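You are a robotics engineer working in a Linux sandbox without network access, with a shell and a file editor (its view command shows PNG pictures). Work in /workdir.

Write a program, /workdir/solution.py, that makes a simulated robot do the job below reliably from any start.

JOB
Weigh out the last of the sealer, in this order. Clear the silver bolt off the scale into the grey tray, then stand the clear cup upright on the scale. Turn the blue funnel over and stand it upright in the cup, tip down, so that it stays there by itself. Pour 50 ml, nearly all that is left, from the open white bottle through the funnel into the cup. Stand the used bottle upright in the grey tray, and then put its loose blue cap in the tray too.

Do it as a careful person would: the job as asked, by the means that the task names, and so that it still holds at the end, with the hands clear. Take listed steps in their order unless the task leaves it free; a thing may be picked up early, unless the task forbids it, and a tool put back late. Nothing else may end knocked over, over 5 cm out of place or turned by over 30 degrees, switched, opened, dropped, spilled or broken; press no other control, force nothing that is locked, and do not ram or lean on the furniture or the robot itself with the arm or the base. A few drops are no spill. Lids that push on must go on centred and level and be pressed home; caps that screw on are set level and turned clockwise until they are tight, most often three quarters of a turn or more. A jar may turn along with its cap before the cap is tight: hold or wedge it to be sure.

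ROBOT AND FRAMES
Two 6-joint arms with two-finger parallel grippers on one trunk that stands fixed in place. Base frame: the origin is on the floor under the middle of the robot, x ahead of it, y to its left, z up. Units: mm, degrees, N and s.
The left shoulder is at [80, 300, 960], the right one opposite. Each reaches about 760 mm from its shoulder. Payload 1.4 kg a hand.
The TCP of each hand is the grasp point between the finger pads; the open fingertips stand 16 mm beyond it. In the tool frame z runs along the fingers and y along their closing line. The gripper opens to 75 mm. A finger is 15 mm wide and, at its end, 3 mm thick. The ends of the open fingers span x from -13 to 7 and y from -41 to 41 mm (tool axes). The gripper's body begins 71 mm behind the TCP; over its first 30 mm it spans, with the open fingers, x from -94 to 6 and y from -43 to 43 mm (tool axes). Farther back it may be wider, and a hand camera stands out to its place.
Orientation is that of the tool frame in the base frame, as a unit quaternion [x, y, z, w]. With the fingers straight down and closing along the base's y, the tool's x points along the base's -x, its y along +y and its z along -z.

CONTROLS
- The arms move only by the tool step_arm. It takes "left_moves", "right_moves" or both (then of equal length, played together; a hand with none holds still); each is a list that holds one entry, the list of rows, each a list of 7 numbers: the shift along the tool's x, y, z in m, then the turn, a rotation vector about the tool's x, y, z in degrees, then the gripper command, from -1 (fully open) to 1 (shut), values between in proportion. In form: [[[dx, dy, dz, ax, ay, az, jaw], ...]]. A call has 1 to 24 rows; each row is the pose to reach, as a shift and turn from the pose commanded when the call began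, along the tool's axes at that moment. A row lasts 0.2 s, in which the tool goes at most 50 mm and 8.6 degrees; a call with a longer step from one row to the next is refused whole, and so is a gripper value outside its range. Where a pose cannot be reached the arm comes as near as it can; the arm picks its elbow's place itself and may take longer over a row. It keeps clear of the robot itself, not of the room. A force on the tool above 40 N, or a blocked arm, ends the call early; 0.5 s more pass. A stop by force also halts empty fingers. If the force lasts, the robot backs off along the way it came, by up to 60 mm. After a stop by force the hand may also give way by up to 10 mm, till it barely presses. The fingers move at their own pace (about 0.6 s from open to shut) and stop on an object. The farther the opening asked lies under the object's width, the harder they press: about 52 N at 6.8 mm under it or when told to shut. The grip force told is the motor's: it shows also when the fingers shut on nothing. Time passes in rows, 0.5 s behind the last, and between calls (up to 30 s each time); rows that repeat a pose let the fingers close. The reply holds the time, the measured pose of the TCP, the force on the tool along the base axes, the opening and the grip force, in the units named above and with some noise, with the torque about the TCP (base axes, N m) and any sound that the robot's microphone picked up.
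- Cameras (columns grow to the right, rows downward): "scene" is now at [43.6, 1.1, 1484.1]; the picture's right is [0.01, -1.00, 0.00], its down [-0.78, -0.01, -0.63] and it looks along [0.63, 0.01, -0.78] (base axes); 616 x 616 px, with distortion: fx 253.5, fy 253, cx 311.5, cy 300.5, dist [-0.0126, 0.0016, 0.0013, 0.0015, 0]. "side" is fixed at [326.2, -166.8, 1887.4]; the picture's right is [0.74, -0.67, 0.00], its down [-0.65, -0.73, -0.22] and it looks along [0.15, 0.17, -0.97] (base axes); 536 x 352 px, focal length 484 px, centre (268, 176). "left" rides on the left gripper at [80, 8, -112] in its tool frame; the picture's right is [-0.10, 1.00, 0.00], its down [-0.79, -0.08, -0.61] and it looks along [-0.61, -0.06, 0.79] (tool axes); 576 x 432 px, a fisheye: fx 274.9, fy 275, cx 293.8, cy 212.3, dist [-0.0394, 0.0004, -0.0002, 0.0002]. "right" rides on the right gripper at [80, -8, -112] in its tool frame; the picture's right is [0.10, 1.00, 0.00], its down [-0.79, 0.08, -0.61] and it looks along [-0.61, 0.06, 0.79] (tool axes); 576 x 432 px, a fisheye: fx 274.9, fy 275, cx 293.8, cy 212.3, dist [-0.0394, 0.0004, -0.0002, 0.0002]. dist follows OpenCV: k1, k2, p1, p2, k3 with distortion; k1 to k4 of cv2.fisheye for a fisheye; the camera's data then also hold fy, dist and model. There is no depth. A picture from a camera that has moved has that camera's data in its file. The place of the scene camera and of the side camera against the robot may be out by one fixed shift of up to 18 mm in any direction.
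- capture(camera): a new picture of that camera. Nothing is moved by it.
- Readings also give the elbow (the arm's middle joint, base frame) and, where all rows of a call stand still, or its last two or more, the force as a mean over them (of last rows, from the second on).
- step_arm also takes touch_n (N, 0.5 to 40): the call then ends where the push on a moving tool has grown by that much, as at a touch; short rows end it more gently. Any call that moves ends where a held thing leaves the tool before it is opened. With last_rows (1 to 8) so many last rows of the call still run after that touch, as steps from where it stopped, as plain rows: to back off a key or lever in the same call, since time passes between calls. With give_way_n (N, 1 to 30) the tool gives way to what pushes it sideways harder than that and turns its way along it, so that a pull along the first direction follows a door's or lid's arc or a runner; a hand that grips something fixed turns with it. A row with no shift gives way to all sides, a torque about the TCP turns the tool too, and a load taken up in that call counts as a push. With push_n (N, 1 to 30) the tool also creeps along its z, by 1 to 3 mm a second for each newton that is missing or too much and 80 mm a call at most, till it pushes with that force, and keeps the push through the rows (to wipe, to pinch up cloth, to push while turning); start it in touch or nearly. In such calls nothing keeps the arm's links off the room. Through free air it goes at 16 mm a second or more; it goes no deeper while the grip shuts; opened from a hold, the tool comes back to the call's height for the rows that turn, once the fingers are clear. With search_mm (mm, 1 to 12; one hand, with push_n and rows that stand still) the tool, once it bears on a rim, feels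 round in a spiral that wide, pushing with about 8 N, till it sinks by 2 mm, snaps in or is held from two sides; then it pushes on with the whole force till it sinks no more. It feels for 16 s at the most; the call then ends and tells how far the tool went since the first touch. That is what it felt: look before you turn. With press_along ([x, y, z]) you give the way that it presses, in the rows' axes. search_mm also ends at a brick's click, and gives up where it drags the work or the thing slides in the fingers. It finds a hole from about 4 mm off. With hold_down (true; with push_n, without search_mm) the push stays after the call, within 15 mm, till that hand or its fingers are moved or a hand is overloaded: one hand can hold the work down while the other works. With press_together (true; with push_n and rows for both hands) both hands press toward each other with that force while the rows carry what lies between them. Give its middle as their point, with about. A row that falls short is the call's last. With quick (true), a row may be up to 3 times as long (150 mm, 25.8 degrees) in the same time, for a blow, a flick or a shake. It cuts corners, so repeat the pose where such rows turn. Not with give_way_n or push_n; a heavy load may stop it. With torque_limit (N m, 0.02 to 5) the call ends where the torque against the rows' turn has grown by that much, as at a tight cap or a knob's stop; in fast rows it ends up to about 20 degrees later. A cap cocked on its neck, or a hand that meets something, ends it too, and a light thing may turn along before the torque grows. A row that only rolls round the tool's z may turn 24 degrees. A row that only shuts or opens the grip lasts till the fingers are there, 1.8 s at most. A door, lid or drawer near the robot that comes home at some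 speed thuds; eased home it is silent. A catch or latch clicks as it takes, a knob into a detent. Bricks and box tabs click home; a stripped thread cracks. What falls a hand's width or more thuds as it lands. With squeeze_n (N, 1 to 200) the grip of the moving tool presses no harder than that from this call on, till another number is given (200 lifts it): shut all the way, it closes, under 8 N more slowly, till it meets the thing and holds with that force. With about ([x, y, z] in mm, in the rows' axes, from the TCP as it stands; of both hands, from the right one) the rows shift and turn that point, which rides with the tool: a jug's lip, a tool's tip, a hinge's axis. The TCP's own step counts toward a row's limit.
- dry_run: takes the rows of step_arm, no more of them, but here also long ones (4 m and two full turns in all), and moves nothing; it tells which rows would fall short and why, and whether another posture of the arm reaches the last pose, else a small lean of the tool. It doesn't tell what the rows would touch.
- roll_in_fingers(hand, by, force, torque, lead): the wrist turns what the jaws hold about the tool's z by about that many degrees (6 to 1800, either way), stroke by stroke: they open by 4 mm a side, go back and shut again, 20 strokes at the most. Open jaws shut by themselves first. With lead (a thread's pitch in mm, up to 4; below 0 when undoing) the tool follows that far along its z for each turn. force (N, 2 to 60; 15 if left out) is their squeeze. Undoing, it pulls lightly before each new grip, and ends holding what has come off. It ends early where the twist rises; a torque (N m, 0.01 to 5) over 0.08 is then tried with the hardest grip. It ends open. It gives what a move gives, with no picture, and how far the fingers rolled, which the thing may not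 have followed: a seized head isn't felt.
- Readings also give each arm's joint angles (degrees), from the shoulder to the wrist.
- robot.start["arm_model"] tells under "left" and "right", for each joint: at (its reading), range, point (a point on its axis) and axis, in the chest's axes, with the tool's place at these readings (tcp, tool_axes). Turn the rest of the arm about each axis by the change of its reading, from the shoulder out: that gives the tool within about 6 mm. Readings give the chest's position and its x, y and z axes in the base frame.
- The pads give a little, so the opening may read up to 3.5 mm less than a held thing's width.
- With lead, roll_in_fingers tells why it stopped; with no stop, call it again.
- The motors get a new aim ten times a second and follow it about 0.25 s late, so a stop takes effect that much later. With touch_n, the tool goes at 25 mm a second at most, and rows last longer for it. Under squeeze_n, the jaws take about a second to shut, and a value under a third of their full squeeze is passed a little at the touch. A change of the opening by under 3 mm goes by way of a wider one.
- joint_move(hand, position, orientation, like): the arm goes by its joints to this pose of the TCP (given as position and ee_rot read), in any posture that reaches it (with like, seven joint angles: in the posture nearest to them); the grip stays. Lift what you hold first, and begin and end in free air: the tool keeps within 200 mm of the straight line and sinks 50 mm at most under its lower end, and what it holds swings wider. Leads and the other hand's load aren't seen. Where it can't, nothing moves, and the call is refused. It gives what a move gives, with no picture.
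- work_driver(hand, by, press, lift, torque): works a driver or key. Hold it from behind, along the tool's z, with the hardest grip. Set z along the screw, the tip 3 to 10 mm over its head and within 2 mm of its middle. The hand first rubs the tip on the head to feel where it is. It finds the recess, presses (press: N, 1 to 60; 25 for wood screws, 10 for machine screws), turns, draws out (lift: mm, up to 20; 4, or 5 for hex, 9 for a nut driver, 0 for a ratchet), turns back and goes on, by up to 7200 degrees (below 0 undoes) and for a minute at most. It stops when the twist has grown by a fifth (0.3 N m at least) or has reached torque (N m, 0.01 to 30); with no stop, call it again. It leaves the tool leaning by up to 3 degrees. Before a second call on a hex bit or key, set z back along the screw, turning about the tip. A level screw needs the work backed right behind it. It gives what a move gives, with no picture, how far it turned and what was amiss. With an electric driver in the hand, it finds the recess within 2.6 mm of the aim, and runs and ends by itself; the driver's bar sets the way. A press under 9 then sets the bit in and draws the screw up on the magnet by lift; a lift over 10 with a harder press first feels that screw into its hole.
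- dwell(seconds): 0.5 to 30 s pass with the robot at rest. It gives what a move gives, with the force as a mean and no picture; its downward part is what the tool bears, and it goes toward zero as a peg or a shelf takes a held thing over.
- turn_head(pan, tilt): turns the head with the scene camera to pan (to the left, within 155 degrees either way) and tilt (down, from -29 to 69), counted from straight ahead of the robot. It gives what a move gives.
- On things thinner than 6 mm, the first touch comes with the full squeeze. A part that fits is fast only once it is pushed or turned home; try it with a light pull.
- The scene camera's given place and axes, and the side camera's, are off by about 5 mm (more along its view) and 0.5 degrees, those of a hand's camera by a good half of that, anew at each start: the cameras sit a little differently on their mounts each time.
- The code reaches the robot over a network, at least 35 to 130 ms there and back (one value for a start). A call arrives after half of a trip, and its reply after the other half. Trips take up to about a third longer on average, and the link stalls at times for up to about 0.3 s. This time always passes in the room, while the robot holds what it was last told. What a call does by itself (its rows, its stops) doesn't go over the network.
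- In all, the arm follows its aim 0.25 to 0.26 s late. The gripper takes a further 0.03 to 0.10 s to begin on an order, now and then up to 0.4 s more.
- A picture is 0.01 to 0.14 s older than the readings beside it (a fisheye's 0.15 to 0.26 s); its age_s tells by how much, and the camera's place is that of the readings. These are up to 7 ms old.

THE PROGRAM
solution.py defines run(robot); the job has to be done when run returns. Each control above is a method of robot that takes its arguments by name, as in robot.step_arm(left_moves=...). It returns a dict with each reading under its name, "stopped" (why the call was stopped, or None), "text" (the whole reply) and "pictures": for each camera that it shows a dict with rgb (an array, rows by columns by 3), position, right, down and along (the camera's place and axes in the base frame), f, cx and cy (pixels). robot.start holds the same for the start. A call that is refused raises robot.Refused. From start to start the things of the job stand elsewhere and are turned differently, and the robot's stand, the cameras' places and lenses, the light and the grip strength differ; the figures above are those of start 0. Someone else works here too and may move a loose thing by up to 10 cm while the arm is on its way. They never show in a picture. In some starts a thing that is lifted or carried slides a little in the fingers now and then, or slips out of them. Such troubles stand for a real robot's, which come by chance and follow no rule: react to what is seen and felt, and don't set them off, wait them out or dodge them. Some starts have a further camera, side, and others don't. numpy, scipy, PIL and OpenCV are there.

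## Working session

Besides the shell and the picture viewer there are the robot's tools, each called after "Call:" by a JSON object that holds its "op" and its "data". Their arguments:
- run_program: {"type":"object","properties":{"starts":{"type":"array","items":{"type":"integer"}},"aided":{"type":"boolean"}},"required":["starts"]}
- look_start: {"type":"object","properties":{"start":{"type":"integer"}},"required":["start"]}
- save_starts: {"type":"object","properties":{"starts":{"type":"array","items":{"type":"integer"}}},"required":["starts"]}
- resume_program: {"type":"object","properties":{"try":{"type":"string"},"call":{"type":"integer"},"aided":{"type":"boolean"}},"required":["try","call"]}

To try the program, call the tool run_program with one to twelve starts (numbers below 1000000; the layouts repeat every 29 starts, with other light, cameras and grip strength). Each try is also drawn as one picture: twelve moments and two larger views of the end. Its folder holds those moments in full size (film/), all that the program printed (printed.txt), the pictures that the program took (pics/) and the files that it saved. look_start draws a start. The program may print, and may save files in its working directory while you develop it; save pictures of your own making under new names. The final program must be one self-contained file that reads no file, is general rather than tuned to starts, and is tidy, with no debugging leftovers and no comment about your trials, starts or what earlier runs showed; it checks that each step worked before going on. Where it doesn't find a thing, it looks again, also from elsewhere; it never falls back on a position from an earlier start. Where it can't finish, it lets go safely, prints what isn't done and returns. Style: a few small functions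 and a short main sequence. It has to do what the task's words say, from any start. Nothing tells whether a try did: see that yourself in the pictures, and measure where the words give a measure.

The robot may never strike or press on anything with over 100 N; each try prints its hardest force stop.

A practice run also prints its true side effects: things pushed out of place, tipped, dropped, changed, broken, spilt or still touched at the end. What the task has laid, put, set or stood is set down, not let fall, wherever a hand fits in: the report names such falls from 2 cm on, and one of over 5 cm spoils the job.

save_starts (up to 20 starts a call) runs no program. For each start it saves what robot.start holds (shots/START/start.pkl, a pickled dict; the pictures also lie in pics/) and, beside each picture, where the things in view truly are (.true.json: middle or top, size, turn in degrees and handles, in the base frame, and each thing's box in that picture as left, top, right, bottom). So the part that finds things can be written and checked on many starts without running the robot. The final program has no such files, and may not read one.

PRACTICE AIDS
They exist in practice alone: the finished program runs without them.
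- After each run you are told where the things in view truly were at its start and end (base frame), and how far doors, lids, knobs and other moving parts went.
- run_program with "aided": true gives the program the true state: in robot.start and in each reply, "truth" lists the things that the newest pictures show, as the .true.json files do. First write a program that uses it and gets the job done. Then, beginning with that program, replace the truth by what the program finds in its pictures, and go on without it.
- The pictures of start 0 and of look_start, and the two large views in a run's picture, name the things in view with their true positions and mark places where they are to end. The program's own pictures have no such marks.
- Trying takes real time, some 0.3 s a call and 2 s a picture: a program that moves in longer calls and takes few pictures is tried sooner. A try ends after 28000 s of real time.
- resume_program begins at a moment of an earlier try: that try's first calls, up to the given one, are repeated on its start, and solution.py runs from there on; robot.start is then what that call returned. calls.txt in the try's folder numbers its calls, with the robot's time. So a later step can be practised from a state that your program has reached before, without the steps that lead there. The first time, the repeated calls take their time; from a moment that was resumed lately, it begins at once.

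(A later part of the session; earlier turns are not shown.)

```bash
cd /workdir/dev && cat p1_geometry.py p2_things.py p3_vision.py
```

```text
"""Weigh out 50 ml of sealer: clear the scale, set up cup and funnel, pour, tidy up.

Things are found by fitting their outlines to the edges in the pictures. Poses are 4 x 4 matrices; units are mm and
degrees.
"""
from collections import namedtuple
from contextlib import suppress
from functools import lru_cache
from itertools import product

import cv2
import numpy as np
from scipy.linalg import block_diag
from scipy.spatial import cKDTree
from scipy.spatial.transform import Rotation

BENCH = 800.0
UP = np.array([0.0, 0.0, 1.0])


class Trouble(Exception):
    """A step could not be done."""


# ---------------------------------------------------------------- poses and arm geometry

def turn(axis, degrees):
    c, s = np.cos(np.radians(degrees)), np.sin(np.radians(degrees))
    return np.array({"x": [[1, 0, 0], [0, c, -s], [0, s, c]], "y": [[c, 0, s], [0, 1, 0], [-s, 0, c]],
                     "z": [[c, -s, 0], [s, c, 0], [0, 0, 1]]}[axis])


def pose(place=(0, 0, 0), axes=np.eye(3)):
    T = np.eye(4)
    T[:3, :3], T[:3, 3] = axes, place
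    return T


def inv(T):
    return pose(-T[:3, 3] @ T[:3, :3], T[:3, :3].T)


def put(T, points):
    return np.asarray(points, float) @ T[:3, :3].T + T[:3, 3]


def moved(T, shift, spin=(0, 0, 0)):
    """T shifted, and turned about its own origin, along the base axes."""
    return pose(T[:3, 3] + shift, Rotation.from_rotvec(spin, degrees=True).as_matrix() @ T[:3, :3])


def between(A, B):
    """The shift and the spin that move A to B."""
    return B[:3, 3] - A[:3, 3], Rotation.from_matrix(B[:3, :3] @ A[:3, :3].T).as_rotvec(degrees=True)


def spread(mm, degrees):
    """Covariance of a pose that is uncertain by so much along and about the base axes."""
    return np.diag(np.r_[np.ones(3) * mm, np.ones(3) * degrees].clip(1e-3) ** 2)


def square(reach, step):
    """Level shifts on a grid."""
    return np.array(list(product(*[np.arange(-reach, reach + .1, step)] * 2, [0])))


def size(v):
    return np.linalg.norm(v, axis=-1)


def bearing(v):
    return np.degrees(np.arctan2(v[1], v[0]))


def tilt(T):
    return np.degrees(np.arccos(np.clip(T[2, 2], -1, 1)))


def aim(heading, pitch, roll=0.0):
    """Tool axes with the fingers toward heading and pitch degrees below level."""
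    return turn("z", heading) @ turn("y", 90 + pitch) @ turn("z", roll)


UPPER_ARM, FOREARM, ELBOW_BEND, WRIST = 264.0, 252.3, 13.76, 74.0
WRIST_TO_TCP = np.array([44.0, 0.0, 166.5])
LIMITS = np.array([[-140, -88, 33, -88, -88, -118], [140, 118, 175, 88, 88, 118]])
FRICTION = np.array([.25, .65, .42, .4, .35, .33])  # degrees by which a joint trails its command
SOFTNESS = np.array([0, .5, .6, 4.4, 5, 7]) / 1000  # degrees that it gives for a gram, for each mm that a degree lifts it


def forward(q):
    """Tool pose, wrist and elbow of an arm at joint angles q, from its shoulder."""
    swing = turn("z", q[0])
    elbow = swing @ ([20, 0, 0] + UPPER_ARM * turn("y", q[1]) @ UP)
    wrist = elbow + FOREARM * swing @ turn("y", q[1] + q[2] - ELBOW_BEND) @ UP
    link = swing @ turn("y", q[1] + q[2] + q[3])
    axes = link @ turn("x", q[4]) @ turn("z", q[5])
    return pose(wrist + WRIST * link @ UP + axes @ WRIST_TO_TCP, axes), wrist, elbow


def inverse(T, straightest=ELBOW_BEND):
    """Joint angles for tool pose T, or for the nearest pose that needs no straighter elbow."""
    w = put(T, -WRIST_TO_TCP)
    M = turn("z", -bearing(w)) @ T[:3, :3]
    pitch = (np.arctan2(M[0, 2], M[2, 2]) + 1) % (2 * np.pi) - 1
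    out, up = size(w[:2]) - 20 - WRIST * np.sin(pitch), w[2] - WRIST * np.cos(pitch)
    bend = np.arccos(np.clip((out ** 2 + up ** 2 - UPPER_ARM ** 2 - FOREARM ** 2) / (2 * UPPER_ARM * FOREARM), -1, 1))
    bend = max(bend, np.radians(straightest - ELBOW_BEND))
    lean = np.arctan2(out, up) - np.arctan2(FOREARM * np.sin(bend), UPPER_ARM + FOREARM * np.cos(bend))
    q = np.degrees([0, lean, bend, pitch - lean - bend, -np.arcsin(M[1, 2].clip(-1, 1)), np.arctan2(M[1, 0], M[1, 1])])
    return q + [bearing(w), 0, ELBOW_BEND, -ELBOW_BEND, 0, 0]


def loft(*sections):
    """Points on a solid that runs through rectangles (z, x from, x to, y from, y to)."""
    cuts = np.vstack([np.linspace(a, b, int(abs(a[0] - b[0]) / 17) + 2) for a, b in zip(sections, sections[1:])])
    return np.array([(x, y, z) for z, x0, x1, y0, y1 in cuts for x in np.linspace(x0, x1, int((x1 - x0) / 25) + 2)
                     for y in np.linspace(y0, y1, int((y1 - y0) / 25) + 2)])


FINGER = loft((15, -10, 7, 0, 3), (-15, -32, 7, 0, 6), (-50, -62, 7, 2, 24), (-68, -78, 7, 2, 24))
HAND_BODY = [loft((-66, -94, 7, -45, 45), (-101, -94, 7, -45, 45)), loft((-101, -76, -12, -32, 32), (-200, -76, -12, -32, 32)),
             loft((-112, -12, 70, -12, 12), (-128, -12, 70, -12, 12)), loft((-104, 70, 100, -18, 18), (-134, 70, 100, -18, 18))]


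def hand_parts(gap):
    """Two fingers, gripper body, wrist, camera stalk and camera, as points in the tool frame."""
    finger = FINGER + [0, gap / 2, 0]
    return [finger, finger * [1, -1, 1]] + HAND_BODY


# ---------------------------------------------------------------- shapes of the things

# Kinds of edge: weights of the steps in brightness and in blueness toward the inside; 1 if either sign will do.
BLUE, NOT_BLUE, DARK, FAINT, ANY = (-.03, .15, 0), (.03, -.15, 0), (-.3, 0, 0), (-.8, 0, 0), (.4, 0, 1)


def edge(corners, kind, step=4.0):
    """Rows of point, direction and kind along a line through corners that has the inside on its left."""
    corners = np.asarray(corners, float)
    run = np.r_[0, np.cumsum(size(np.diff(corners, axis=0)))]
    at = np.linspace(0, run[-1], int(run[-1] / step) + 2)
    at = (at[1:] + at[:-1]) / 2
    here, ahead = (np.array([np.interp(s, run, c) for c in corners.T]).T for s in (at, at + .01))
    return np.c_[here, (ahead - here) * 100, np.tile(kind, (len(at), 1))]


def ring(radius, height, kind, middle=(0, 0)):
    a = np.linspace(0, 2 * np.pi, 73)
    return edge(np.c_[middle[0] + radius * np.cos(a), middle[1] + radius * np.sin(a), height + 0 * a], kind)


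def frame(width, length, radius, height, kind, middle=(0, 0)):
    corners = [(middle[0] + sx * (width / 2 - radius) + radius * np.cos(a),
                middle[1] + sy * (length / 2 - radius) + radius * np.sin(a), height)
               for k, (sx, sy) in enumerate([(1, 1), (-1, 1), (-1, -1), (1, -1)])
               for a in np.radians(90 * k + np.linspace(0, 90, 7))]
    return edge(corners + corners[:1], kind, 7.0)


def facing(rows, eye):
    """How far eye lies on the outer side of each piece of a level edge."""
    return np.cross(eye - rows[:, :3], rows[:, 3:6])[:, 2]


class Thing:
    """A thing at pose T, with its origin under its middle and its z upward when it stands."""

    def __init__(self, name, height, marks):
        self.name, self.height, self.marks = name, height, list(marks)
        self.T, self.lost = None, True

    def outline(self, eye, T):
        """The edges that it would show at T to a camera at eye."""
        rows = np.vstack(self.marks + self.silhouette(put(inv(T), eye)))
        return np.c_[put(T, rows[:, :3]), rows[:, 3:6] @ T[:3, :3].T, rows[:, 6:]]

    def distance(self, points):
        """How far points lie outside it."""
        p = put(inv(self.T), points)
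        beside, beyond = self.beside(p), np.maximum(-p[..., 2], p[..., 2] - self.height)
        return np.hypot(beside.clip(0), beyond.clip(0)) + np.maximum(beside, beyond).clip(None, 0)


class Box(Thing):
    def __init__(self, name, extent, marks=(), hollow=False):
        super().__init__(name, extent[2], marks)
        self.half, self.hollow = np.array(extent[:2]) / 2, hollow

    def beside(self, p):
        d = (abs(p[..., :2]) - self.half).max(-1)
        return abs(d + 2) - 2 if self.hollow else d

    def silhouette(self, eye):
        if not self.hollow:
            return []
        foot, rim, brim = (frame(*(2 * self.half - inset), 8, z, kind)
                           for inset, z, kind in ((1, 0, DARK), (0, self.height, DARK), (2, self.height, ANY)))
        return [foot[facing(foot, eye) > 0], rim[facing(rim, eye) < 0], brim[facing(brim, eye) > 60]]


class Round(Thing):
    """A solid of revolution with a profile of (radius, height); bands are rings seen on its near side only."""

    def __init__(self, name, profile, kind, marks=(), bands=()):
        super().__init__(name, profile[-1][1], marks)
        self.profile = np.array([(0, 0), *profile, (0, self.height)], float)
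        self.kind, self.bands = kind, bands
        self.rings = [ring(r, h, kind) for r, h in profile]
        self.skin = np.vstack([ring(self.radius(h), h, kind)[::3, :3] for h in np.linspace(0, self.height, 9)])

    def radius(self, height):
        return np.interp(height, self.profile[1:-1, 1], self.profile[1:-1, 0])

    def beside(self, p):
        return size(p[..., :2]) - self.radius(p[..., 2])

    def silhouette(self, eye):
        rows = [b[facing(b, eye) > .2 * size(eye[:2])] for b in self.bands]
        (r, h), (dr, dh) = self.profile[:-1].T, np.diff(self.profile, axis=0).T
        level = dh * r + dr * (eye[2] - h)
        for i, rim in enumerate(self.rings):
            toward = rim[:, :2] @ eye[:2] / r[i + 1]
            below, above = dh[i] * toward > level[i], dh[i + 1] * toward > level[i + 1]
            if dr[i] * dh[i + 1] > dh[i] * dr[i + 1]:
                rows += [rim[above & ~below], rim[below & ~above] * np.repeat([1, -1, 1], 3)]
            if abs(level[i]) < dh[i] * size(eye[:2]):
                for sign in (1, -1):
                    a = np.arctan2(eye[1], eye[0]) + sign * np.arccos(level[i] / (dh[i] * size(eye[:2])))
                    rows.append(edge([(s * np.cos(a), s * np.sin(a), z) for s, z in self.profile[i:i + 2][::sign]], self.kind))
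        return rows


DISPLAY, BUTTON, LOGO = (0, -85.6), (55, -86), frame(42, 7, 1, 18, ANY, (0, 92))
TAB = [(58, -10.5, 1), (72, -10.5, 1), (77, -5.5, 1), (77, 5.5, 1), (72, 10.5, 1), (58, 10.5, 1)]
scale = Box("scale", (170, 220, 18), [frame(169, 219, 20, 18, ANY), frame(60, 23.5, 1, 18, ANY, DISPLAY), ring(9, 20, DARK, BUTTON)])
digits = Box("digits", (0, 0, 0), [frame(50, 19, 1, 18, ANY, DISPLAY)])
button = Round("button", [(9, 0), (9, 21)], DARK)
tray = Box("tray", (200, 150, 45), hollow=True)
bolt = Round("bolt", [(9.3, 0), (9.3, 7), (5, 7.1), (5, 58)], FAINT)
cup = Round("cup", [(25.5, 0), (33.8, 70)], FAINT)
cap = Round("cap", [(16.7, 0), (16.7, 16)], BLUE)
funnel = Round("funnel", [(57.3, 0), (57.3, 6.2), (8.2, 71), (5.2, 125)], BLUE, [edge(TAB, (*BLUE[:2], 1), 3.0)])
bottle = Round("bottle", [(30, 0), (33, 4), (33, 117), (14.5, 146), (14, 168)], ANY, [ring(12.3, 168, DARK)],
               [ring(33.2, 82.8, BLUE), ring(33.2, 95.9, NOT_BLUE), ring(16.5, 147.5, BLUE), ring(15, 152, NOT_BLUE)])

THINGS = [scale, tray, funnel, bottle, cap, cup, bolt]
GRAMS = {bolt: 42, cup: 12, funnel: 30, bottle: 82}
# The machines along the back of the bench and the drop in front of it, with their places from the scale.
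KEEP_OUT = {Box("spindle", (400, 1600, 140)): (365, 0, 0), Box("clamp", (400, 40, 135)): (295, -347, 0),
            Box("mould", (400, 600, 260)): (390, -420, 0), Box("drop", (400, 1600, 0)): (-435, 0, -12)}
FINGER_EDGE = np.array([(8, 54.7, -41.6), (8, 43.5, -14.6), (8, 38.8, 12.8), (8, 37.5, 12.8), (-6.5, 37.5, 14.6),
                        (-30, 38, -14.6), (-50.5, 39.3, -39.6)])
open_fingers = Box("fingers", (0, 0, 0), [edge(FINGER_EDGE, DARK, 2), edge(FINGER_EDGE[::-1] * [1, -1, 1], DARK, 2)])


def known():
    return [thing for thing in THINGS if thing.T is not None]


def middle(thing):
    return put(thing.T, UP * thing.height / 2)


def on_top(box, place, margin=0):
    return (abs(put(inv(box.T), place)[:2]) < box.half - margin).all()


def rests(thing, box):
    """Whether a thing is on the scale, or in the tray."""
    return isinstance(thing, Round) and on_top(box, middle(thing)) and put(thing.T, thing.skin)[:, 2].min() < BENCH + 30


def off_limits(places):
    """Which places lie among the machines or beyond the front of the bench."""
    ahead = places[..., 0] - scale.T[0, 3]
    return (ahead < -235) | (ahead > 165)


def floor_at(place):
    """Height of what a thing at place would rest on."""
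    return BENCH + max([0] + [z for box, z in ((scale, 18), (tray, 2.5)) if box.T is not None and on_top(box, place)])


def resting(thing, place, yaw):
    """Pose of a thing at rest at place: the bolt lies, the others stand."""
    T = pose((*place[:2], BENCH if thing in (scale, tray) else floor_at((*place[:2], BENCH))), turn("z", yaw))
    return T @ pose((-29, 0, 8.5), turn("y", 90)) if thing is bolt else T

# ---------------------------------------------------------------- fitting outlines to pictures

class View:
    """A picture, with its camera at pose T (x right, y down, z ahead)."""

    def __init__(self, picture):
        self.lens, self.rgb = picture, picture["rgb"].astype(np.float32)
        axes = Rotation.from_matrix(np.array([picture["right"], picture["down"], picture["along"]]).T)
        self.T = pose(picture["position"], axes.as_matrix())
        red, green, blue = np.moveaxis(self.rgb * 200 / np.percentile(self.rgb[::4, ::4], 85, axis=(0, 1)).clip(1), 2, 0)
        self.tones = np.dstack([(red + green + blue) / 3, blue - red]).astype(np.float32)
        self.sharp, self.soft = (np.dstack(np.gradient(cv2.GaussianBlur(self.tones, (0, 0), s), axis=(1, 0))) * k
                                 for s, k in ((.9, 1), (1.8, 1.6)))
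        v, u = np.indices(self.rgb.shape[:2])
        self.open = np.pad(np.hypot(u - picture["cx"], v - picture["cy"])[3:-3, 3:-3] < 289, 3).astype(np.uint8)
        self.glare = cv2.erode((self.rgb.min(2) > 245).astype(np.uint8), np.ones((5, 5)))

    def pixels(self, points, T=None):
        c = self.lens
        x, y, z = np.moveaxis(put(inv(self.T if T is None else T), points), -1, 0)
        if c["model"] == "fisheye":
            r = np.hypot(x, y) + 1e-9
            angle = np.arctan2(r, z)
            k = angle * np.polyval([*c["dist"][::-1], 1], np.minimum(angle ** 2, 3)) / r
            x, y = x * k, y * k
        else:
            k1, k2, p1, p2, _ = c["dist"]
            x, y = (x / z.clip(1)).clip(-3, 3), (y / z.clip(1)).clip(-3, 3)
            r = x * x + y * y
            k = 1 + k1 * r + k2 * r * r + 2 * p1 * y + 2 * p2 * x
            x, y = x * k + p2 * r, y * k + p1 * r
        return np.stack([c["cx"] + c["f"] * x, c["cy"] + c["fy"] * y], -1) - .5

    def cover(self, image, points):
        """Blank the part of an image that a convex solid covers."""
        if (put(inv(self.T), points)[:, 2] > -30).all():
            hull = cv2.convexHull(self.pixels(points).round().astype(np.int32))
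            cv2.fillConvexPoly(image, hull, 0)
            cv2.polylines(image, [hull], True, 0, 5)

    def trace(self, rows):
        """Pixels of outline rows and their normals toward the inside."""
        uv = self.pixels(rows[:, :3])
        du, dv = (self.pixels(rows[:, :3] + rows[:, 3:6]) - uv).T
        return uv, np.c_[dv, -du] / (np.hypot(du, dv)[:, None] + 1e-9)

    def edges(self, slopes, uv, normals, rows):
        """At pixels uv (any number for each row): the step across the outline, and how well it fits (-1 to 1)."""
        g = sample(slopes, uv)
        gu, gv = g[..., 0] * rows[:, 6] + g[..., 1] * rows[:, 7], g[..., 2] * rows[:, 6] + g[..., 3] * rows[:, 7]
        across, along = gu * normals[:, 0] + gv * normals[:, 1], gu * normals[:, 1] - gv * normals[:, 0]
        across = np.where(rows[:, 8] > 0, abs(across), across)
        return across, (across.clip(0) ** 2 - along ** 2 * (.5 + rows[:, 8] / 2)) / (gu ** 2 + gv ** 2 + 1) * sample(self.open, uv)


def sample(image, uv):
    return cv2.remap(image, uv.astype(np.float32), None, cv2.INTER_LINEAR)


def in_sight(view, thing):
    """The rows of a thing's outline that are in the picture and hidden by nothing, and their share of all."""
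    rows = thing.outline(view.T[:3, 3], thing.T)
    uv = view.pixels(rows[None, :, :3])
    seen = (sample(view.open, uv) > sample(view.glare, uv) * (thing is cup))[0]
    back = view.T[:3, 3] - rows[:, :3]
    far = size(back)
    for other in set(known()) - {bolt} - ({thing} & {tray, cup}):
        nearest = ((middle(other) - rows[:, :3]) * back).sum(1) / far
        along = (nearest + np.linspace(-100, 100, 67 if other is tray else 23)[:, None]).clip(8, far)
        seen &= other.distance(rows[:, :3] + (along / far)[..., None] * back).min(0) > (-3 if other is thing else 0)
    return rows[seen], seen.mean()


def nearest_edges(view, rows, reach):
    """For each row: its pixel, its normal, how far along that the likeliest edge lies, and that edge's weight."""
    uv, normals = view.trace(rows)
    s = np.arange(-np.ceil(2.5 * reach), np.ceil(2.5 * reach) + .1, .5)
    step, fit = view.edges(view.sharp, uv + s[:, None, None] * normals, normals, rows)
    peaks = (step[1:-1] > step[:-2]) & (step[1:-1] >= step[2:])
    weight = peaks * fit[1:-1].clip(0) * np.exp(-.5 * (s[1:-1, None] / reach) ** 2)
    k, i = (weight * step[1:-1].clip(0) ** .2).argmax(0), np.arange(len(rows))
    a, b, c = step[(k - 1).clip(0), i], step[k + 1, i], step[(k + 3).clip(0, len(s) - 1), i]
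    return uv, normals, s[k + 1] + .5 * np.clip((a - c) / np.minimum(a - 2 * b + c, -1e-6), -1, 1), weight[k, i]


def adjust(views, things, free, reaches=(4, 3, 2, 2, 1.5, 1, 1), expected=()):
    """Move the views and things in free, each with its covariance, till the outlines lie on edges.

    Returns the covariance that each is left with.
    """
    expected = {**{x: x.T for x in free}, **dict(expected)}
    stiff = block_diag(*map(np.linalg.inv, free.values()))
    for reach in reaches:
        A, b = stiff.copy(), stiff @ np.concatenate([np.r_[between(x.T, expected[x])] for x in free])
        for view, thing in product(views, things):
            rows, _ = in_sight(view, thing)
            if not len(rows):
                continue
            uv, normals, off, weight = nearest_edges(view, rows, reach)
            push = np.stack([((view.pixels(rows[:, :3] + .1 * e) - uv) * normals).sum(1) * 10 for e in np.eye(3)], 1)
            J = np.hstack([((x is thing) - (x is view)) * np.c_[push, np.radians(np.cross(rows[:, :3] - x.T[:3, 3], push))]
                           for x in free])
            weight *= size(np.diff(uv, axis=0, append=uv[:1])).clip(0, 4) / (16 * reach ** 2)
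            A += J.T * weight @ J
            b += J.T * weight @ off
        for x, change in zip(free, np.linalg.solve(A, b).reshape(-1, 2, 3)):
            x.T = moved(x.T, *change)
    return {x: np.linalg.inv(A)[6 * k:6 * k + 6, 6 * k:6 * k + 6] for k, x in enumerate(free)}


def align(view, things, doubt):
    """Find the pose of a camera, known up to the covariance doubt, by trying many and closing in on the best."""
    rows = np.vstack([in_sight(view, thing)[0] for thing in things])
    if len(rows) < 30:
        return
    worth, rows, guess = len(rows) / 4, rows[::len(rows) // 150 + 1], view.T
    uv, normals = view.trace(rows)
    root, chance = np.linalg.cholesky(doubt).T, np.random.default_rng(0)
    flow = np.array([view.pixels(rows[:, :3], moved(guess, *change.reshape(2, 3) / 4)) - uv for change in root]) * 4
    kept = np.zeros((100, 6))
    for scatter, each in ((1.4, int(np.clip(flow.var() * 5, 20, 300))), (.4, 40), (.15, 20), (.06, 10)):
        tried = (kept + scatter * chance.normal(size=(each, 100, 6))).reshape(-1, 6)
        fit = view.edges(view.soft, uv + np.tensordot(tried, flow, 1), normals, rows)[1].mean(1)
        kept = tried[np.argsort((tried ** 2).sum(1) / 2 - worth * fit)[:100]]
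    view.T = moved(guess, *(kept[0] @ root).reshape(2, 3))
    adjust([view], things, {view: doubt}, (4, 3, 2, 1.5), {view: guess})


def support(views, thing):
    """How well pictures bear out the visible outline of a thing (0 to 1), and how much of it they show in all."""
    fit = shown = 1e-9
    for view in views:
        rows, share = in_sight(view, thing)
        if share:
            fit, shown = fit + share * nearest_edges(view, rows, 1.3)[3].mean(), shown + share
    return fit / shown, shown


def scan(view, thing, poses, shifts):
    """The likeliest few poses of a thing among poses with shifts."""
    found = []
    for T in poses:
        rows = thing.outline(view.T[:3, 3], T)
        rows, slopes = rows[::len(rows) // 100 + 1], view.sharp if size((T - view.T)[:3, 3]) > 500 else view.soft
        fit = view.edges(slopes, view.pixels(rows[:, :3] + shifts[:, None]), view.trace(rows)[1], rows)[1].mean(1)
        fit -= thing is not scale and off_limits(T[:3, 3] + shifts)
        found.append((fit.max(), moved(T, shifts[fit.argmax()])))
    return [T for _, T in sorted(found, key=lambda x: -x[0])[:5]]


SLIDING = spread((10, 10, 0), (0, 0, 15))


def best_fit(views, thing, poses, doubt=SLIDING):
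    """Fit a thing from each of poses, leave it at the best, and tell how well that is borne out."""
    tried = []
    for thing.T in poses:
        adjust(views, [thing], {thing: doubt}, (4, 3, 2, 1.5, 1))
        fit, shown = support(views, thing)
        tried.append((fit * min(shown / .5, 1), thing.T))
    fit, thing.T = max(tried, key=lambda x: x[0])
    return fit


# ---------------------------------------------------------------- the bolt, too shiny to have a clear outline

CLOSE_UP = 230


def detail(view, distance):
    """A map of the picture: up to 1 where it has fine detail, down to -1 where it is calm, 0 at the other things."""
    tone = 200 * np.log(view.tones[..., 0] + 60)
    fine = abs(cv2.GaussianBlur(tone, (0, 0), .7) - cv2.GaussianBlur(tone, (0, 0), 1.8))
    fine = cv2.GaussianBlur(fine, (0, 0), 1.3 * max(1, CLOSE_UP / distance))
    grain = 3 * np.percentile(fine[view.open > 0], 35) + .6
    image = ((fine ** 2 - grain ** 2) / (fine ** 2 + grain ** 2) * view.open).astype(np.float32)
    for thing in set(known()) - {bolt}:
        if isinstance(thing, Round):
            solids = [np.vstack([thing.skin] + [rows[:, :3] for rows in thing.marks])]
        else:
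            foot, top = (frame(*2 * thing.half, 14, z, ANY) for z in (0, thing.height))
            rows = np.vstack([top, foot[facing(foot, put(inv(thing.T), view.T[:3, 3])) > 0]])
            solids = [[row[:3] - 4 * row[3:6], row[:3] + 4 * row[3:6]] for row in rows]
            solids += [rows[:, :3] for rows in (*scale.marks[1:], LOGO) if thing is scale]
        for solid in solids:
            view.cover(image, put(thing.T, solid))
    return image


def bolt_probes(view, T):
    """Points on the outline of the bolt at T, and around it and its mirror image: nine along each side and each end."""
    ray, axis = view.T[:3, 3] - put(T, UP * 29), T[:3, 2]
    pixel, ray = max(size(ray), CLOSE_UP) / view.lens["f"], ray / size(ray)
    broadside, end_on = size(np.cross(ray, axis)), abs(ray @ axis)
    side = np.cross(ray, axis) / broadside
    rim = [(z * axis, way, np.interp((z - 7) * broadside, (4 * end_on, 9 * end_on + 3), (9, 5)))
           for way in (side, -side) for z in np.linspace(3, 56, 9)]
    rim += [(z * axis + w * radius * side, sign * np.cross(side, ray), radius * end_on * np.sqrt(1 - w * w))
            for z, sign, radius in ((57, 1, 4), (0, -1, 8.5)) for w in np.linspace(-.8, .8, 9)]
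    return T[:3, 3] + [point + (radius + beyond * pixel) * way + UP * sunk * min(way[2], 0)
                       for beyond, sunk in ((-1, 0), (7, 12)) for point, way, radius in rim]


def fit_bolt(views, places):
    """Leave the bolt at its likeliest pose near any of places, and tell how clearly the best picture shows it."""
    images = [detail(view, size(view.T[:3, 3] - [*np.mean(places, 0), BENCH + 20])) for view in views]

    def likeliest(place, yaw, shifts):
        T, fits = resting(bolt, place, yaw), []
        for view, image in zip(views, images):
            on, around = sample(image, view.pixels(bolt_probes(view, T) + shifts[:, None])).reshape(-1, 2, 4, 9).swapaxes(0, 1)
            contrast = (on - around - .3 * abs(on + around)).mean(2)
            fits.append(contrast @ (.12, .12, .08, .08) + .1 * contrast[:, :2].min(1))
        middles = put(T, UP * 29) + shifts
        total = np.dot([250 / size(view.T[:3, 3] - T[:3, 3]) for view in views], fits)
        total += 0 if bolt.lost else .06 * np.exp(-size(middles - middle(bolt)) / 10)
        total -= np.any([box.distance(middles) < 25 for box in KEEP_OUT], 0)
        return total.max(), middles[total.argmax()], yaw, np.max(fits, 0)[total.argmax()]

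    rough = sorted((likeliest(place, yaw, square(24, 4)) for place in places for yaw in range(0, 360, 15)), key=lambda x: -x[0])
    _, place, yaw, fit = max((likeliest(place, yaw + by, square(5, 1)) for _, place, yaw, _ in rough[:5]
                              for by in range(-9, 10, 3)), key=lambda x: x[0])
    bolt.T = resting(bolt, place, yaw)
    return fit


# ---------------------------------------------------------------- reading the scale

# The digits, the g and the minus of the scale's display, each as one stroke through points xy of a 10 by 10 grid.
SIGNS = ["40 11 13 05 28 39 59 88 96 93 81 50 30", "10 90 50 59 49 17", "17 18 49 59 88 87 85 22 00 90",
         "17 18 39 69 98 74 45 84 92 81 60 40 11 02", "70 89 79 03 02 92", "99 29 05 35 75 94 91 50 30 11 01",
         "88 69 49 28 17 03 21 40 60 81 93 94 65 35 13", "09 99 54 30",
         "45 16 18 39 69 88 96 55 24 02 11 40 60 91 93 84 55", "11 30 50 81 94 96 88 69 39 28 06 15 24 64 85",
         "11 20 70 91 93 99 59 29 18 06 14 33 63 95", "53 93"]


def strokes(image):
    """An image with its shading and glare evened out."""
    fine = image - cv2.GaussianBlur(image, (0, 0), 6)
    return fine / np.sqrt(cv2.GaussianBlur(fine ** 2, (0, 0), 18) + .02 * fine.var() + 1e-9)


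@lru_cache(None)
def display_image(grams, blur):
    """What the display shows for a weight, at 3 pixels to the mm."""
    number = [("0123456789g-".index(sign), 12.1 * k, 0) for k, sign in enumerate(str(grams))]
    image = np.zeros((252, 648), np.float32)
    for sign, x, y in number + [(10, 12.1 * len(number) + 6.4, -4.2)]:
        stroke = np.array([list(point) for point in SIGNS[sign].split()], float) * (.94, 1.49) + (x, y)
        stroke = (stroke - (6.05 * len(number) + 7.4 + 2.4 * (grams < 0), 4.6)) * (.93 if grams > 99 else 1)
        cv2.polylines(image, [(stroke * (12, -12) + (324, 126)).round().astype(np.int32)], False, -1, 28)
    return strokes(cv2.GaussianBlur(cv2.resize(image, None, None, .25, .25, cv2.INTER_AREA), (0, 0), blur))


def read_display(view):
    """The weight that the scale shows in a picture, or None where that is not legible."""
    digits.T = scale.T
    if in_sight(view, digits)[1] < 1:
        return None
    y, x = np.mgrid[14:-14:-1 / 3, -31:31:1 / 3]
    uv = view.pixels(put(scale.T, np.dstack([x, y, 0 * x]) + (*DISPLAY, scale.height)))
    patch = strokes(cv2.remap(view.tones[..., 0], uv.astype(np.float32), None, cv2.INTER_CUBIC))
    *_, (rival, _), (fit, grams) = sorted((max(cv2.matchTemplate(patch, display_image(grams, blur), cv2.TM_CCOEFF_NORMED).max()
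                                               for blur in (2.2, 3.2, 4.5)), grams) for grams in range(-30, 130))
    print("read", grams, round(float(fit), 3), round(float(fit - rival), 3))
    return grams if fit > max(.74, rival + .008) else None
```

```bash
cd /workdir/dev && cat p4_arm.py p5_look.py
```

```text
# ---------------------------------------------------------------- an arm

class Arm:
    """Poses given to it are true ones. They differ from its readings by a bias, which its camera keeps track of:
    the offsets of the six joints, then the shift and the spin of the shoulder."""

    def __init__(self, robot, side):
        self.robot, self.side, self.other = robot, side, None
        self.base = np.add(robot.start["chest position"], [*robot.start["arm_model"][side]["point"][0][:2], 0])
        self.held, self.grip, self.width, self.grams, self.opening = None, None, 0.0, 0, 75.0
        self.bias, self.shoulder = np.zeros(12), pose(self.base)
        self.doubt = np.diag([1, 1, 1.5, 3, 3, 3, 14, 14, 8, .5, .5, .1]) ** 2
        self.note(robot.start)
        self.rest_here()
        self.seen_at = self.q
        self.mount = inv(self.reading) @ View(robot.start["pictures"][side]).T

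    def posed(self, q, bias):
        return moved(pose(self.base), bias[6:9], bias[9:]) @ forward(q + bias[:6])[0]

    def joints(self, T):
        return inverse(inv(self.shoulder) @ T, LIMITS[0, 2] + self.bias[2] - .1) - self.bias[:6]

    @property
    def target(self):
        return self.posed(self.goal, self.bias)

    def rest_here(self):
        self.told, self.goal, self.trim = self.reading, self.q, np.zeros(6)

    def note(self, reply):
        self.reading = pose(reply[self.side + "_position"], Rotation.from_quat(reply[self.side + "_ee_rot"]).as_matrix())
        self.q, self.gap = inverse(pose(-self.base) @ self.reading), reply[self.side + "_finger_gap"]
        if self.side + " hand" in (reply.get("stopped") or ""):
            self.rest_here()
        self.update()

    def wait(self, seconds):
        reply = self.robot.dwell(seconds=seconds)
        self.note(reply)
        self.other.note(reply)

    def update(self):
        self.T = self.posed(self.q, self.bias)
        self.cloud = cKDTree(np.vstack(self.parts(self.T, self.gap)))
        if self.held:
            self.held.T = self.T @ inv(self.grip)

    def sway(self):
        """How the pose of the camera changes with each part of the bias."""
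        return np.array([np.r_[between(self.T @ self.mount, self.posed(self.q, self.bias + e) @ self.mount)] for e in np.eye(12) / 10]).T * 10

    def learn(self, view, left_over):
        """Correct the bias by the pose that was found for the camera, with the covariance left_over."""
        for _ in range(3):
            H = self.sway()
            gain = self.doubt @ H.T @ np.linalg.inv(H @ self.doubt @ H.T)
            self.bias = self.bias + gain @ np.r_[between(self.T @ self.mount, view.T)]
            self.shoulder = moved(pose(self.base), self.bias[6:9], self.bias[9:])
            self.update()
        self.doubt = self.doubt - gain @ (H @ self.doubt @ H.T - left_over) @ gain.T

    def heading(self, place):
        return bearing(place - self.base)

    def slack(self, T):
        """Degrees that the joints have to spare at T."""
        q = self.joints(T)
        return min((q - LIMITS[0]).min(), (LIMITS[1] - q).min())

    def parts(self, T, gap):
        """The hand's parts, the wrist and the forearm at T, each as points."""
        wrist, elbow = put(self.shoulder, forward(self.joints(T) + self.bias[:6])[1:])
        ball = np.vstack([np.eye(3), -np.eye(3)]) * 44
        links = [np.vstack([p + ball for p in np.linspace(wrist, end, n)]) for end, n in ((put(T, -WRIST_TO_TCP), 2), (elbow, 6))]
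        return [put(T, part) for part in hand_parts(gap)] + links

    def room(self, T, gap, load=None, ignore=(), landing=False):
        """Least distance from the arm at T, with its load (thing, grip), to anything else."""
        parts = self.parts(T, gap)
        low = np.vstack(parts[:2] + ([put(T @ inv(load[1]), load[0].skin)] if load else []))
        points = np.vstack([low] + parts[2:])
        leeway = 20 * landing * (np.arange(len(points)) < len(low))
        x, y, z = self.base + put(forward(self.joints(T))[0], (85, 0, -120))
        from_trunk = min(max(x - 180, abs(y) - 168, z - 875), max(x - 146, z - 970))
        room = min((points[:, 2] - BENCH + leeway).min(), from_trunk, 60)
        button.T = scale.T @ pose((*BUTTON, 0))
        for thing in {*known(), *KEEP_OUT, button} - {*ignore, load and load[0]}:
            room = min(room, (thing.distance(points) + leeway * (thing is scale)).min() - 3 * (thing.height > 60))
        if self.other not in ignore:
            room = min(room, self.other.cloud.query(points, distance_upper_bound=110)[0].min() - 50)
        return room

    def commands(self, poses):
        """What to command for poses: each joint is led by its friction in the way that it goes, and by its sag."""
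        qs = [self.joints(T).clip(*LIMITS) for T in poses]
        for q, step in zip(qs, np.gradient(qs, axis=0) if qs[1:] else [0]):
            lack = (FRICTION - np.sign(step) * self.trim).clip(0, FRICTION)
            self.goal, self.trim = q, self.trim + np.clip(3 * step, -lack, lack)
            lift = np.array([forward(q + e)[0][2, 3] for e in np.eye(6)]) - forward(q)[0][2, 3]
            sag = SOFTNESS * lift * (self.grams if self.held else 0)
            yield pose(self.base) @ forward((q + self.trim + sag).clip(*LIMITS))[0]

    def play(self, poses, **options):
        """Go through poses, one a row."""
        for first in range(0, len(poses), 24):
            commands = list(self.commands(poses[first:first + 24]))
            steps = [between(np.eye(4), inv(self.told) @ T) for T in commands]
            rows = [np.r_[shift / 1000, spin, 1 - self.opening / 37.5].tolist() for shift, spin in steps]
            reply = self.robot.step_arm(**{self.side + "_moves": [rows]}, **options)
            self.note(reply)
            self.told = commands[-1]
            short = (size(between(self.reading, self.told)) > (12, 4)).any()
            if reply["stopped"] or "out of reach" in reply["text"]:
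                self.rest_here()
                if reply["stopped"] or short:
                    raise Trouble(f"the {self.side} arm stopped: {reply['stopped'] or 'out of reach'}")
            self.check_grip()

    def check_grip(self):
        if self.held and self.gap < .5 * self.width:
            thing, self.held = self.held, None
            thing.T, thing.lost = resting(thing, middle(thing), 0), True
            raise Trouble(f"the {thing.name} slipped out of the {self.side} hand")

    def follow(self, poses, speed):
        """Go along closely spaced poses at up to speed mm a row, easing in and out."""
        steps = [between(a, b) for a, b in zip(poses, poses[1:])]
        run = np.cumsum([0] + [max(size(shift) / speed, size(spin) / min(6.5, speed / 3), 1e-6) for shift, spin in steps])
        pace = np.minimum(np.arange(1, run[-1] + 3) / 3, 1)
        pace = np.cumsum(np.minimum(pace, pace[::-1]))
        at = np.interp(pace / pace[-1] * run[-1], run, np.arange(len(run))).clip(0, len(steps) - 1e-6)
        self.play([moved(poses[int(k)], *(k % 1) * np.array(steps[int(k)])) for k in at])

    def glide(self, T, speed=15):
        self.follow([self.target, T], speed)

    def settle(self, T, within=1.5):
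        """Go to T and take up the sag and friction of the joints."""
        self.glide(T)
        for _ in range(4):
            if size(between(self.T, T)[0]) < within:
                return
            miss = self.joints(T) - self.q
            lead = np.maximum(np.sign(miss) * (self.trim + miss), .6 * FRICTION).clip(0, 2.5)
            self.trim = np.where(abs(miss) > .08, np.sign(miss) * lead, self.trim)
            self.play([T])

    def route(self, T, ignore):
        """The lowest clear way to T, straight in the joints between a rise and a descent."""
        load, ends = self.held and (self.held, self.grip), [self.target, T]
        ways, rooms = [], [self.room(E, self.gap, load, ignore) for E in ends]
        for level in np.arange(0, 320, 30) + min(E[2, 3] for E in ends):
            raised = [moved(E, UP * max(0, level - E[2, 3])) for E in ends]
            qs = [self.joints(E).clip(*LIMITS) for E in (ends[0], *raised, T)]
            way = [self.posed(q, self.bias) for a, b in zip(qs, qs[1:])
                   for q in np.linspace(a, b, int(abs(a - b).max() / 2.5) + 2)[1:]]
            wanted = [min(25, *(room - 3 + size(between(W, E)[0]) / 5 for E, room in zip(ends, rooms))) for W in way]
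            tight = min(self.room(W, self.gap, load, ignore) - room for W, room in zip(way, wanted))
            ways.append((tight, [ends[0], *way]))
            if tight >= 0:
                break
        tight, way = max(ways, key=lambda x: x[0])
        if tight < -15:
            raise Trouble(f"no clear way for the {self.side} arm")
        return way

    def travel(self, T, ignore=()):
        way = self.route(T, ignore)
        self.trim = self.trim.clip(-FRICTION, FRICTION)
        self.follow(way, 25 if self.held else 33)

    def open(self, opening):
        self.held, self.opening = None, opening
        self.play([self.target])

    def draw_back(self):
        """Lift the hand clear; an empty one first opens and backs off."""
        if not self.held:
            self.open(min(max(self.opening, self.gap + 25), 75))
        if self.T[2, 3] < 1050:
            T = moved(self.T if self.held else backed(self.T, 45), UP * 10)
            self.follow([self.target, T, moved(T, UP * 50)], 10)

    def close_on(self, thing, widths, squeeze):
        """Grip a thing, which has to leave an opening within widths."""
        self.opening = 0.0
        self.play([self.target], squeeze_n=squeeze)
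        self.wait(.5)
        if not widths[0] <= self.gap <= widths[1]:
            thing.lost = thing is not self.other.held
            raise Trouble(f"the {self.side} hand missed the {thing.name}")
        self.held, self.grip, self.width, self.grams = thing, inv(thing.T) @ self.T, self.gap, GRAMS.get(thing, 0)

    def view(self):
        """A picture from its camera. The bias has grown less certain with the way that the joints have gone."""
        self.wait(.5)
        self.check_grip()
        view = View(self.robot.capture(camera=self.side)["pictures"][self.side])
        way, self.seen_at = min(.15 + abs(self.q - self.seen_at).max() / 60, 1), self.q
        self.doubt = self.doubt + np.diag(np.repeat([.2, .5, 2, 0], 3) * way) ** 2
        view.T, view.doubt = self.T @ self.mount, self.sway() @ self.doubt @ self.sway().T
        return view

    def calibrate(self, view):
        """Find how the camera sits on the hand, from the open fingers in its picture."""
        open_fingers.T = self.T
        adjust([view], [open_fingers], {view: spread(2, .3)}, (5, 4, 3, 2, 1.5, 1.5))
        self.mount = inv(self.T) @ view.T

    def unveil(self, view):
        """Leave the two arms out of this hand's picture."""
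        for part in self.parts(self.T, self.gap)[:4] + self.other.parts(self.other.T, self.other.gap):
            view.cover(view.open, part)
        return view


# ---------------------------------------------------------------- keeping track of the things

SURE = {scale: .55, tray: .48, funnel: .45, bottle: .4, cap: .55, cup: .5, bolt: .32}
WHOLE_BENCH = list(product(range(300, 800, 100), range(-500, 500, 100)))
# Where an empty hand waits and looks on from: ahead, to its own side, height, and its turn toward the middle.
LOOKOUTS = [(340, 330, 1090, 30), (420, 210, 1100, 20), (330, 400, 1060, 55)]


def seated(yaw, lean=0, toward=0):
    """Pose of the funnel on its tip in the cup. From a lean of 7.5 degrees on, its cone rests on the rim."""
    tip = cup.T[:3, 3] + UP * (3.5 + lean / 10) - turn("z", toward)[:, 0] * max(lean - 7.5, 0) * 1.8
    return pose(tip, turn("z", toward) @ turn("y", lean) @ turn("z", yaw - toward) @ turn("x", 180)) @ pose(-UP * funnel.height)


def haunts(thing):
    """Places to look for a thing afresh: the bolt on the scale, the rest all over."""
    return put(scale.T, square(40, 80)) if thing is bolt else WHOLE_BENCH


def whereabouts(thing):
    """Places around where a thing last was."""
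    return haunts(thing) if thing.T is None else middle(thing) + square(100, 100)


def locate(thing, views, places):
    """Leave a thing at its likeliest pose at rest near any of places, and tell how well that is borne out."""
    if thing is bolt:
        return fit_bolt(views, [place[:2] + shift[:2] for place in np.array(places) for shift in square(25, 50)])
    if thing is funnel and thing.T is not None and tilt(thing.T) > 150 and on_top(scale, middle(thing)):
        poses = [seated(bearing(thing.T[:3, 0]), lean, toward) for lean in (1, 8, 13, 18) for toward in range(0, 360, 20)]
        fit = best_fit(views, thing, [T for view in views for T in scan(view, thing, poses, square(6, 3))[:2]], spread((5, 5, 1), 4))
        if fit > .8 * SURE[thing]:
            return fit
    yaws = {scale: range(-138, -40, 8), tray: np.arange(0, 180, 7.5), funnel: range(0, 360, 20)}
    poses = [resting(thing, place, yaw) for place in places for yaw in yaws.get(thing, [0])]
    found = [T for view in views for T in scan(view, thing, poses, square(49, 7) if thing in yaws else square(48, 4))]
    return best_fit(views, thing, [resting(thing, T[:3, 3], bearing(T[:3, 0])) for T in found])


def search(thing, views, places):
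    """Look for a thing near any of places; it stays as it was unless it is clearly seen. Tell whether it is."""
    was, load = thing.T, [x for x in known() if thing in (scale, tray) and thing.T is not None and rests(x, thing)]
    fit = locate(thing, views, places)
    expected = thing is bolt and rests(bolt, scale) if was is None else size(middle(thing) - put(was, UP * thing.height / 2)) < 15
    if fit < SURE[thing] * (.7 if expected else 1):
        thing.T = was
        return False
    if thing is tray and was is not None and thing.T[:3, 0] @ was[:3, 0] < 0:
        thing.T = moved(thing.T, 0, UP * 180)
    for x in load if load and size(between(was, thing.T)[0]) > 15 else ():
        x.T = thing.T @ inv(was) @ x.T
    thing.lost = False
    return True


def in_doubt(thing, views):
    """Whether pictures show the place of a thing without bearing it out well."""
    fit, shown = support(views, thing)
    return shown > .3 and fit < SURE[thing]


class Bench:
    """The robot with its two arms and its cameras."""

    def __init__(self, robot):
        self.robot, self.left, self.right = robot, Arm(robot, "left"), Arm(robot, "right")
        self.left.other, self.right.other = self.right, self.left
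        self.arms, self.head = (self.left, self.right), None
        self.tare, self.poured, self.begun = None, 0, []

    def rest_pose(self, arm, lookout=LOOKOUTS[0]):
        (x, y, z, inward), side = lookout, np.sign(arm.base[1])
        return pose((x, y * side, z), aim(-inward * side, 58))

    def park(self, lookout=LOOKOUTS[0]):
        for arm in self.arms:
            if not arm.held and size(between(arm.T, self.rest_pose(arm, lookout))[0]) > 45:
                arm.travel(self.rest_pose(arm, lookout))
                arm.open(75)

    def holder(self, thing):
        return next((arm for arm in self.arms if arm.held is thing), None)

    def landmarks(self):
        return [thing for thing in known() if not (thing.lost or thing is bolt or self.holder(thing))]

    def overview(self):
        view = View(self.robot.capture(camera="scene")["pictures"]["scene"])
        view.T = view.T if self.head is None else self.head
        for arm in self.arms:
            for part in arm.parts(arm.T, arm.gap):
                view.cover(view.open, part)
        return view

    def wake(self):
        """Raise the hands, find everything, and bring the three cameras into agreement."""
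        for arm in self.arms:
            rest = self.rest_pose(arm)
            arm.follow([arm.T, moved(arm.T, UP * 45, (0, -4, 0)), pose((*arm.T[:2, 3], 1060), aim(0, 65)), rest], 35)
        for pan, nod in ((0, 55), (20, 45), (-20, 62)):
            self.robot.turn_head(pan=pan, tilt=nod)
            top = self.overview()
            if search(scale, [top], WHOLE_BENCH):
                break
        else:
            raise Trouble("the scale was not found")
        for thing in (funnel, bottle, tray, cap, cup):
            search(thing, [top], WHOLE_BENCH)
        things, hands = self.landmarks(), [arm.view() for arm in self.arms]
        adjust([top], things, {top: spread(15, .6), **dict.fromkeys(things, 25 * SLIDING)}, (2, 1.5, 1, 1))
        for arm, view in zip(self.arms, hands):
            arm.calibrate(view)
            align(arm.unveil(view), things, view.doubt)
        doubts = adjust([top, *hands], things, {**dict.fromkeys([top, *hands], spread(8, 1)), **dict.fromkeys(things, SLIDING),
                                                scale: spread(0, 0)})
        self.head = top.T
        for arm, view in zip(self.arms, hands):
            arm.learn(view, doubts[view])
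        for box, offset in KEEP_OUT.items():
            box.T = pose(scale.T[:3, 3] + offset)
        for thing in (bottle, tray, cap, cup, bolt):
            search(thing, [top, *hands], haunts(thing))

    def survey(self):
        """Take the empty hands out of the way and look for what is not where it was, from more places if need be."""
        loose = [thing for thing in THINGS if not self.holder(thing)]
        for lookout in LOOKOUTS:
            self.park(lookout)
            views = [self.overview()]
            unsure = [thing for thing in loose if thing.lost or thing is not bolt and in_doubt(thing, views)]
            views += [self.look(arm) for arm in self.arms if unsure]
            for thing in unsure:
                if not search(thing, views, whereabouts(thing)) and thing.lost:
                    search(thing, views, WHOLE_BENCH if lookout is LOOKOUTS[-1] else haunts(thing))
            if not any(thing.lost for thing in loose):
                return
        raise Trouble("not found: " + ", ".join(thing.name for thing in loose if thing.lost))

    def look(self, arm, *watched):
        """Correct the pose of a hand, of what is held and of the things it sees; the watched ones have to be there."""
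        view = arm.unveil(arm.view())
        guess = view.T
        align(view, self.landmarks(), view.doubt)
        for thing in watched:
            self.keep_in_sight(thing, view)
        sound = [thing for thing in self.landmarks() if support([view], thing)[0] > .7 * SURE[thing]]
        free = {view: view.doubt, **{thing: SLIDING / (8 if thing in watched else 150) for thing in sound}}
        arm.learn(view, adjust([view], sound, free, (2.5, 2, 1.5, 1, 1), {view: guess})[view])
        for holder in self.arms:
            if holder.held:
                self.check_load(holder, view)
        return view

    def keep_in_sight(self, thing, view):
        """Follow a thing that someone may have moved."""
        if thing is bolt:
            sight = view.T[:3, 3] - middle(bolt)
            if rests(bolt, tray):
                search(bolt, [view], [middle(bolt)])
            elif sight[2] > .45 * size(sight):
                bolt.lost = not search(bolt, [view], whereabouts(bolt))
        elif in_doubt(thing, [view]):
            views = [self.overview(), view]
            thing.lost = not search(thing, views, whereabouts(thing)) and support(views, thing)[0] < .7 * SURE[thing]
        if thing.lost:
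            raise Trouble(f"the {thing.name} is out of sight")

    def check_load(self, arm, view):
        """See how a thing sits in the fingers, where it may have slid."""
        thing, fits = arm.held, []
        for doubt, reaches, cost in ((spread(3, 1.5), (3, 2, 1.5, 1), 0), (spread(25, 25), (12, 9, 6, 4, 3, 2, 1.5, 1), .06)):
            thing.T = arm.T @ inv(arm.grip)
            if thing in (funnel, bottle) and size(between(view.T, thing.T)[0]) < 300:
                adjust([view], [thing], {thing: doubt}, reaches)
            fits.append((support([view], thing)[0] - cost, thing.T))
        thing.T = max(fits, key=lambda x: x[0])[1]
        arm.grip = inv(thing.T) @ arm.T
```

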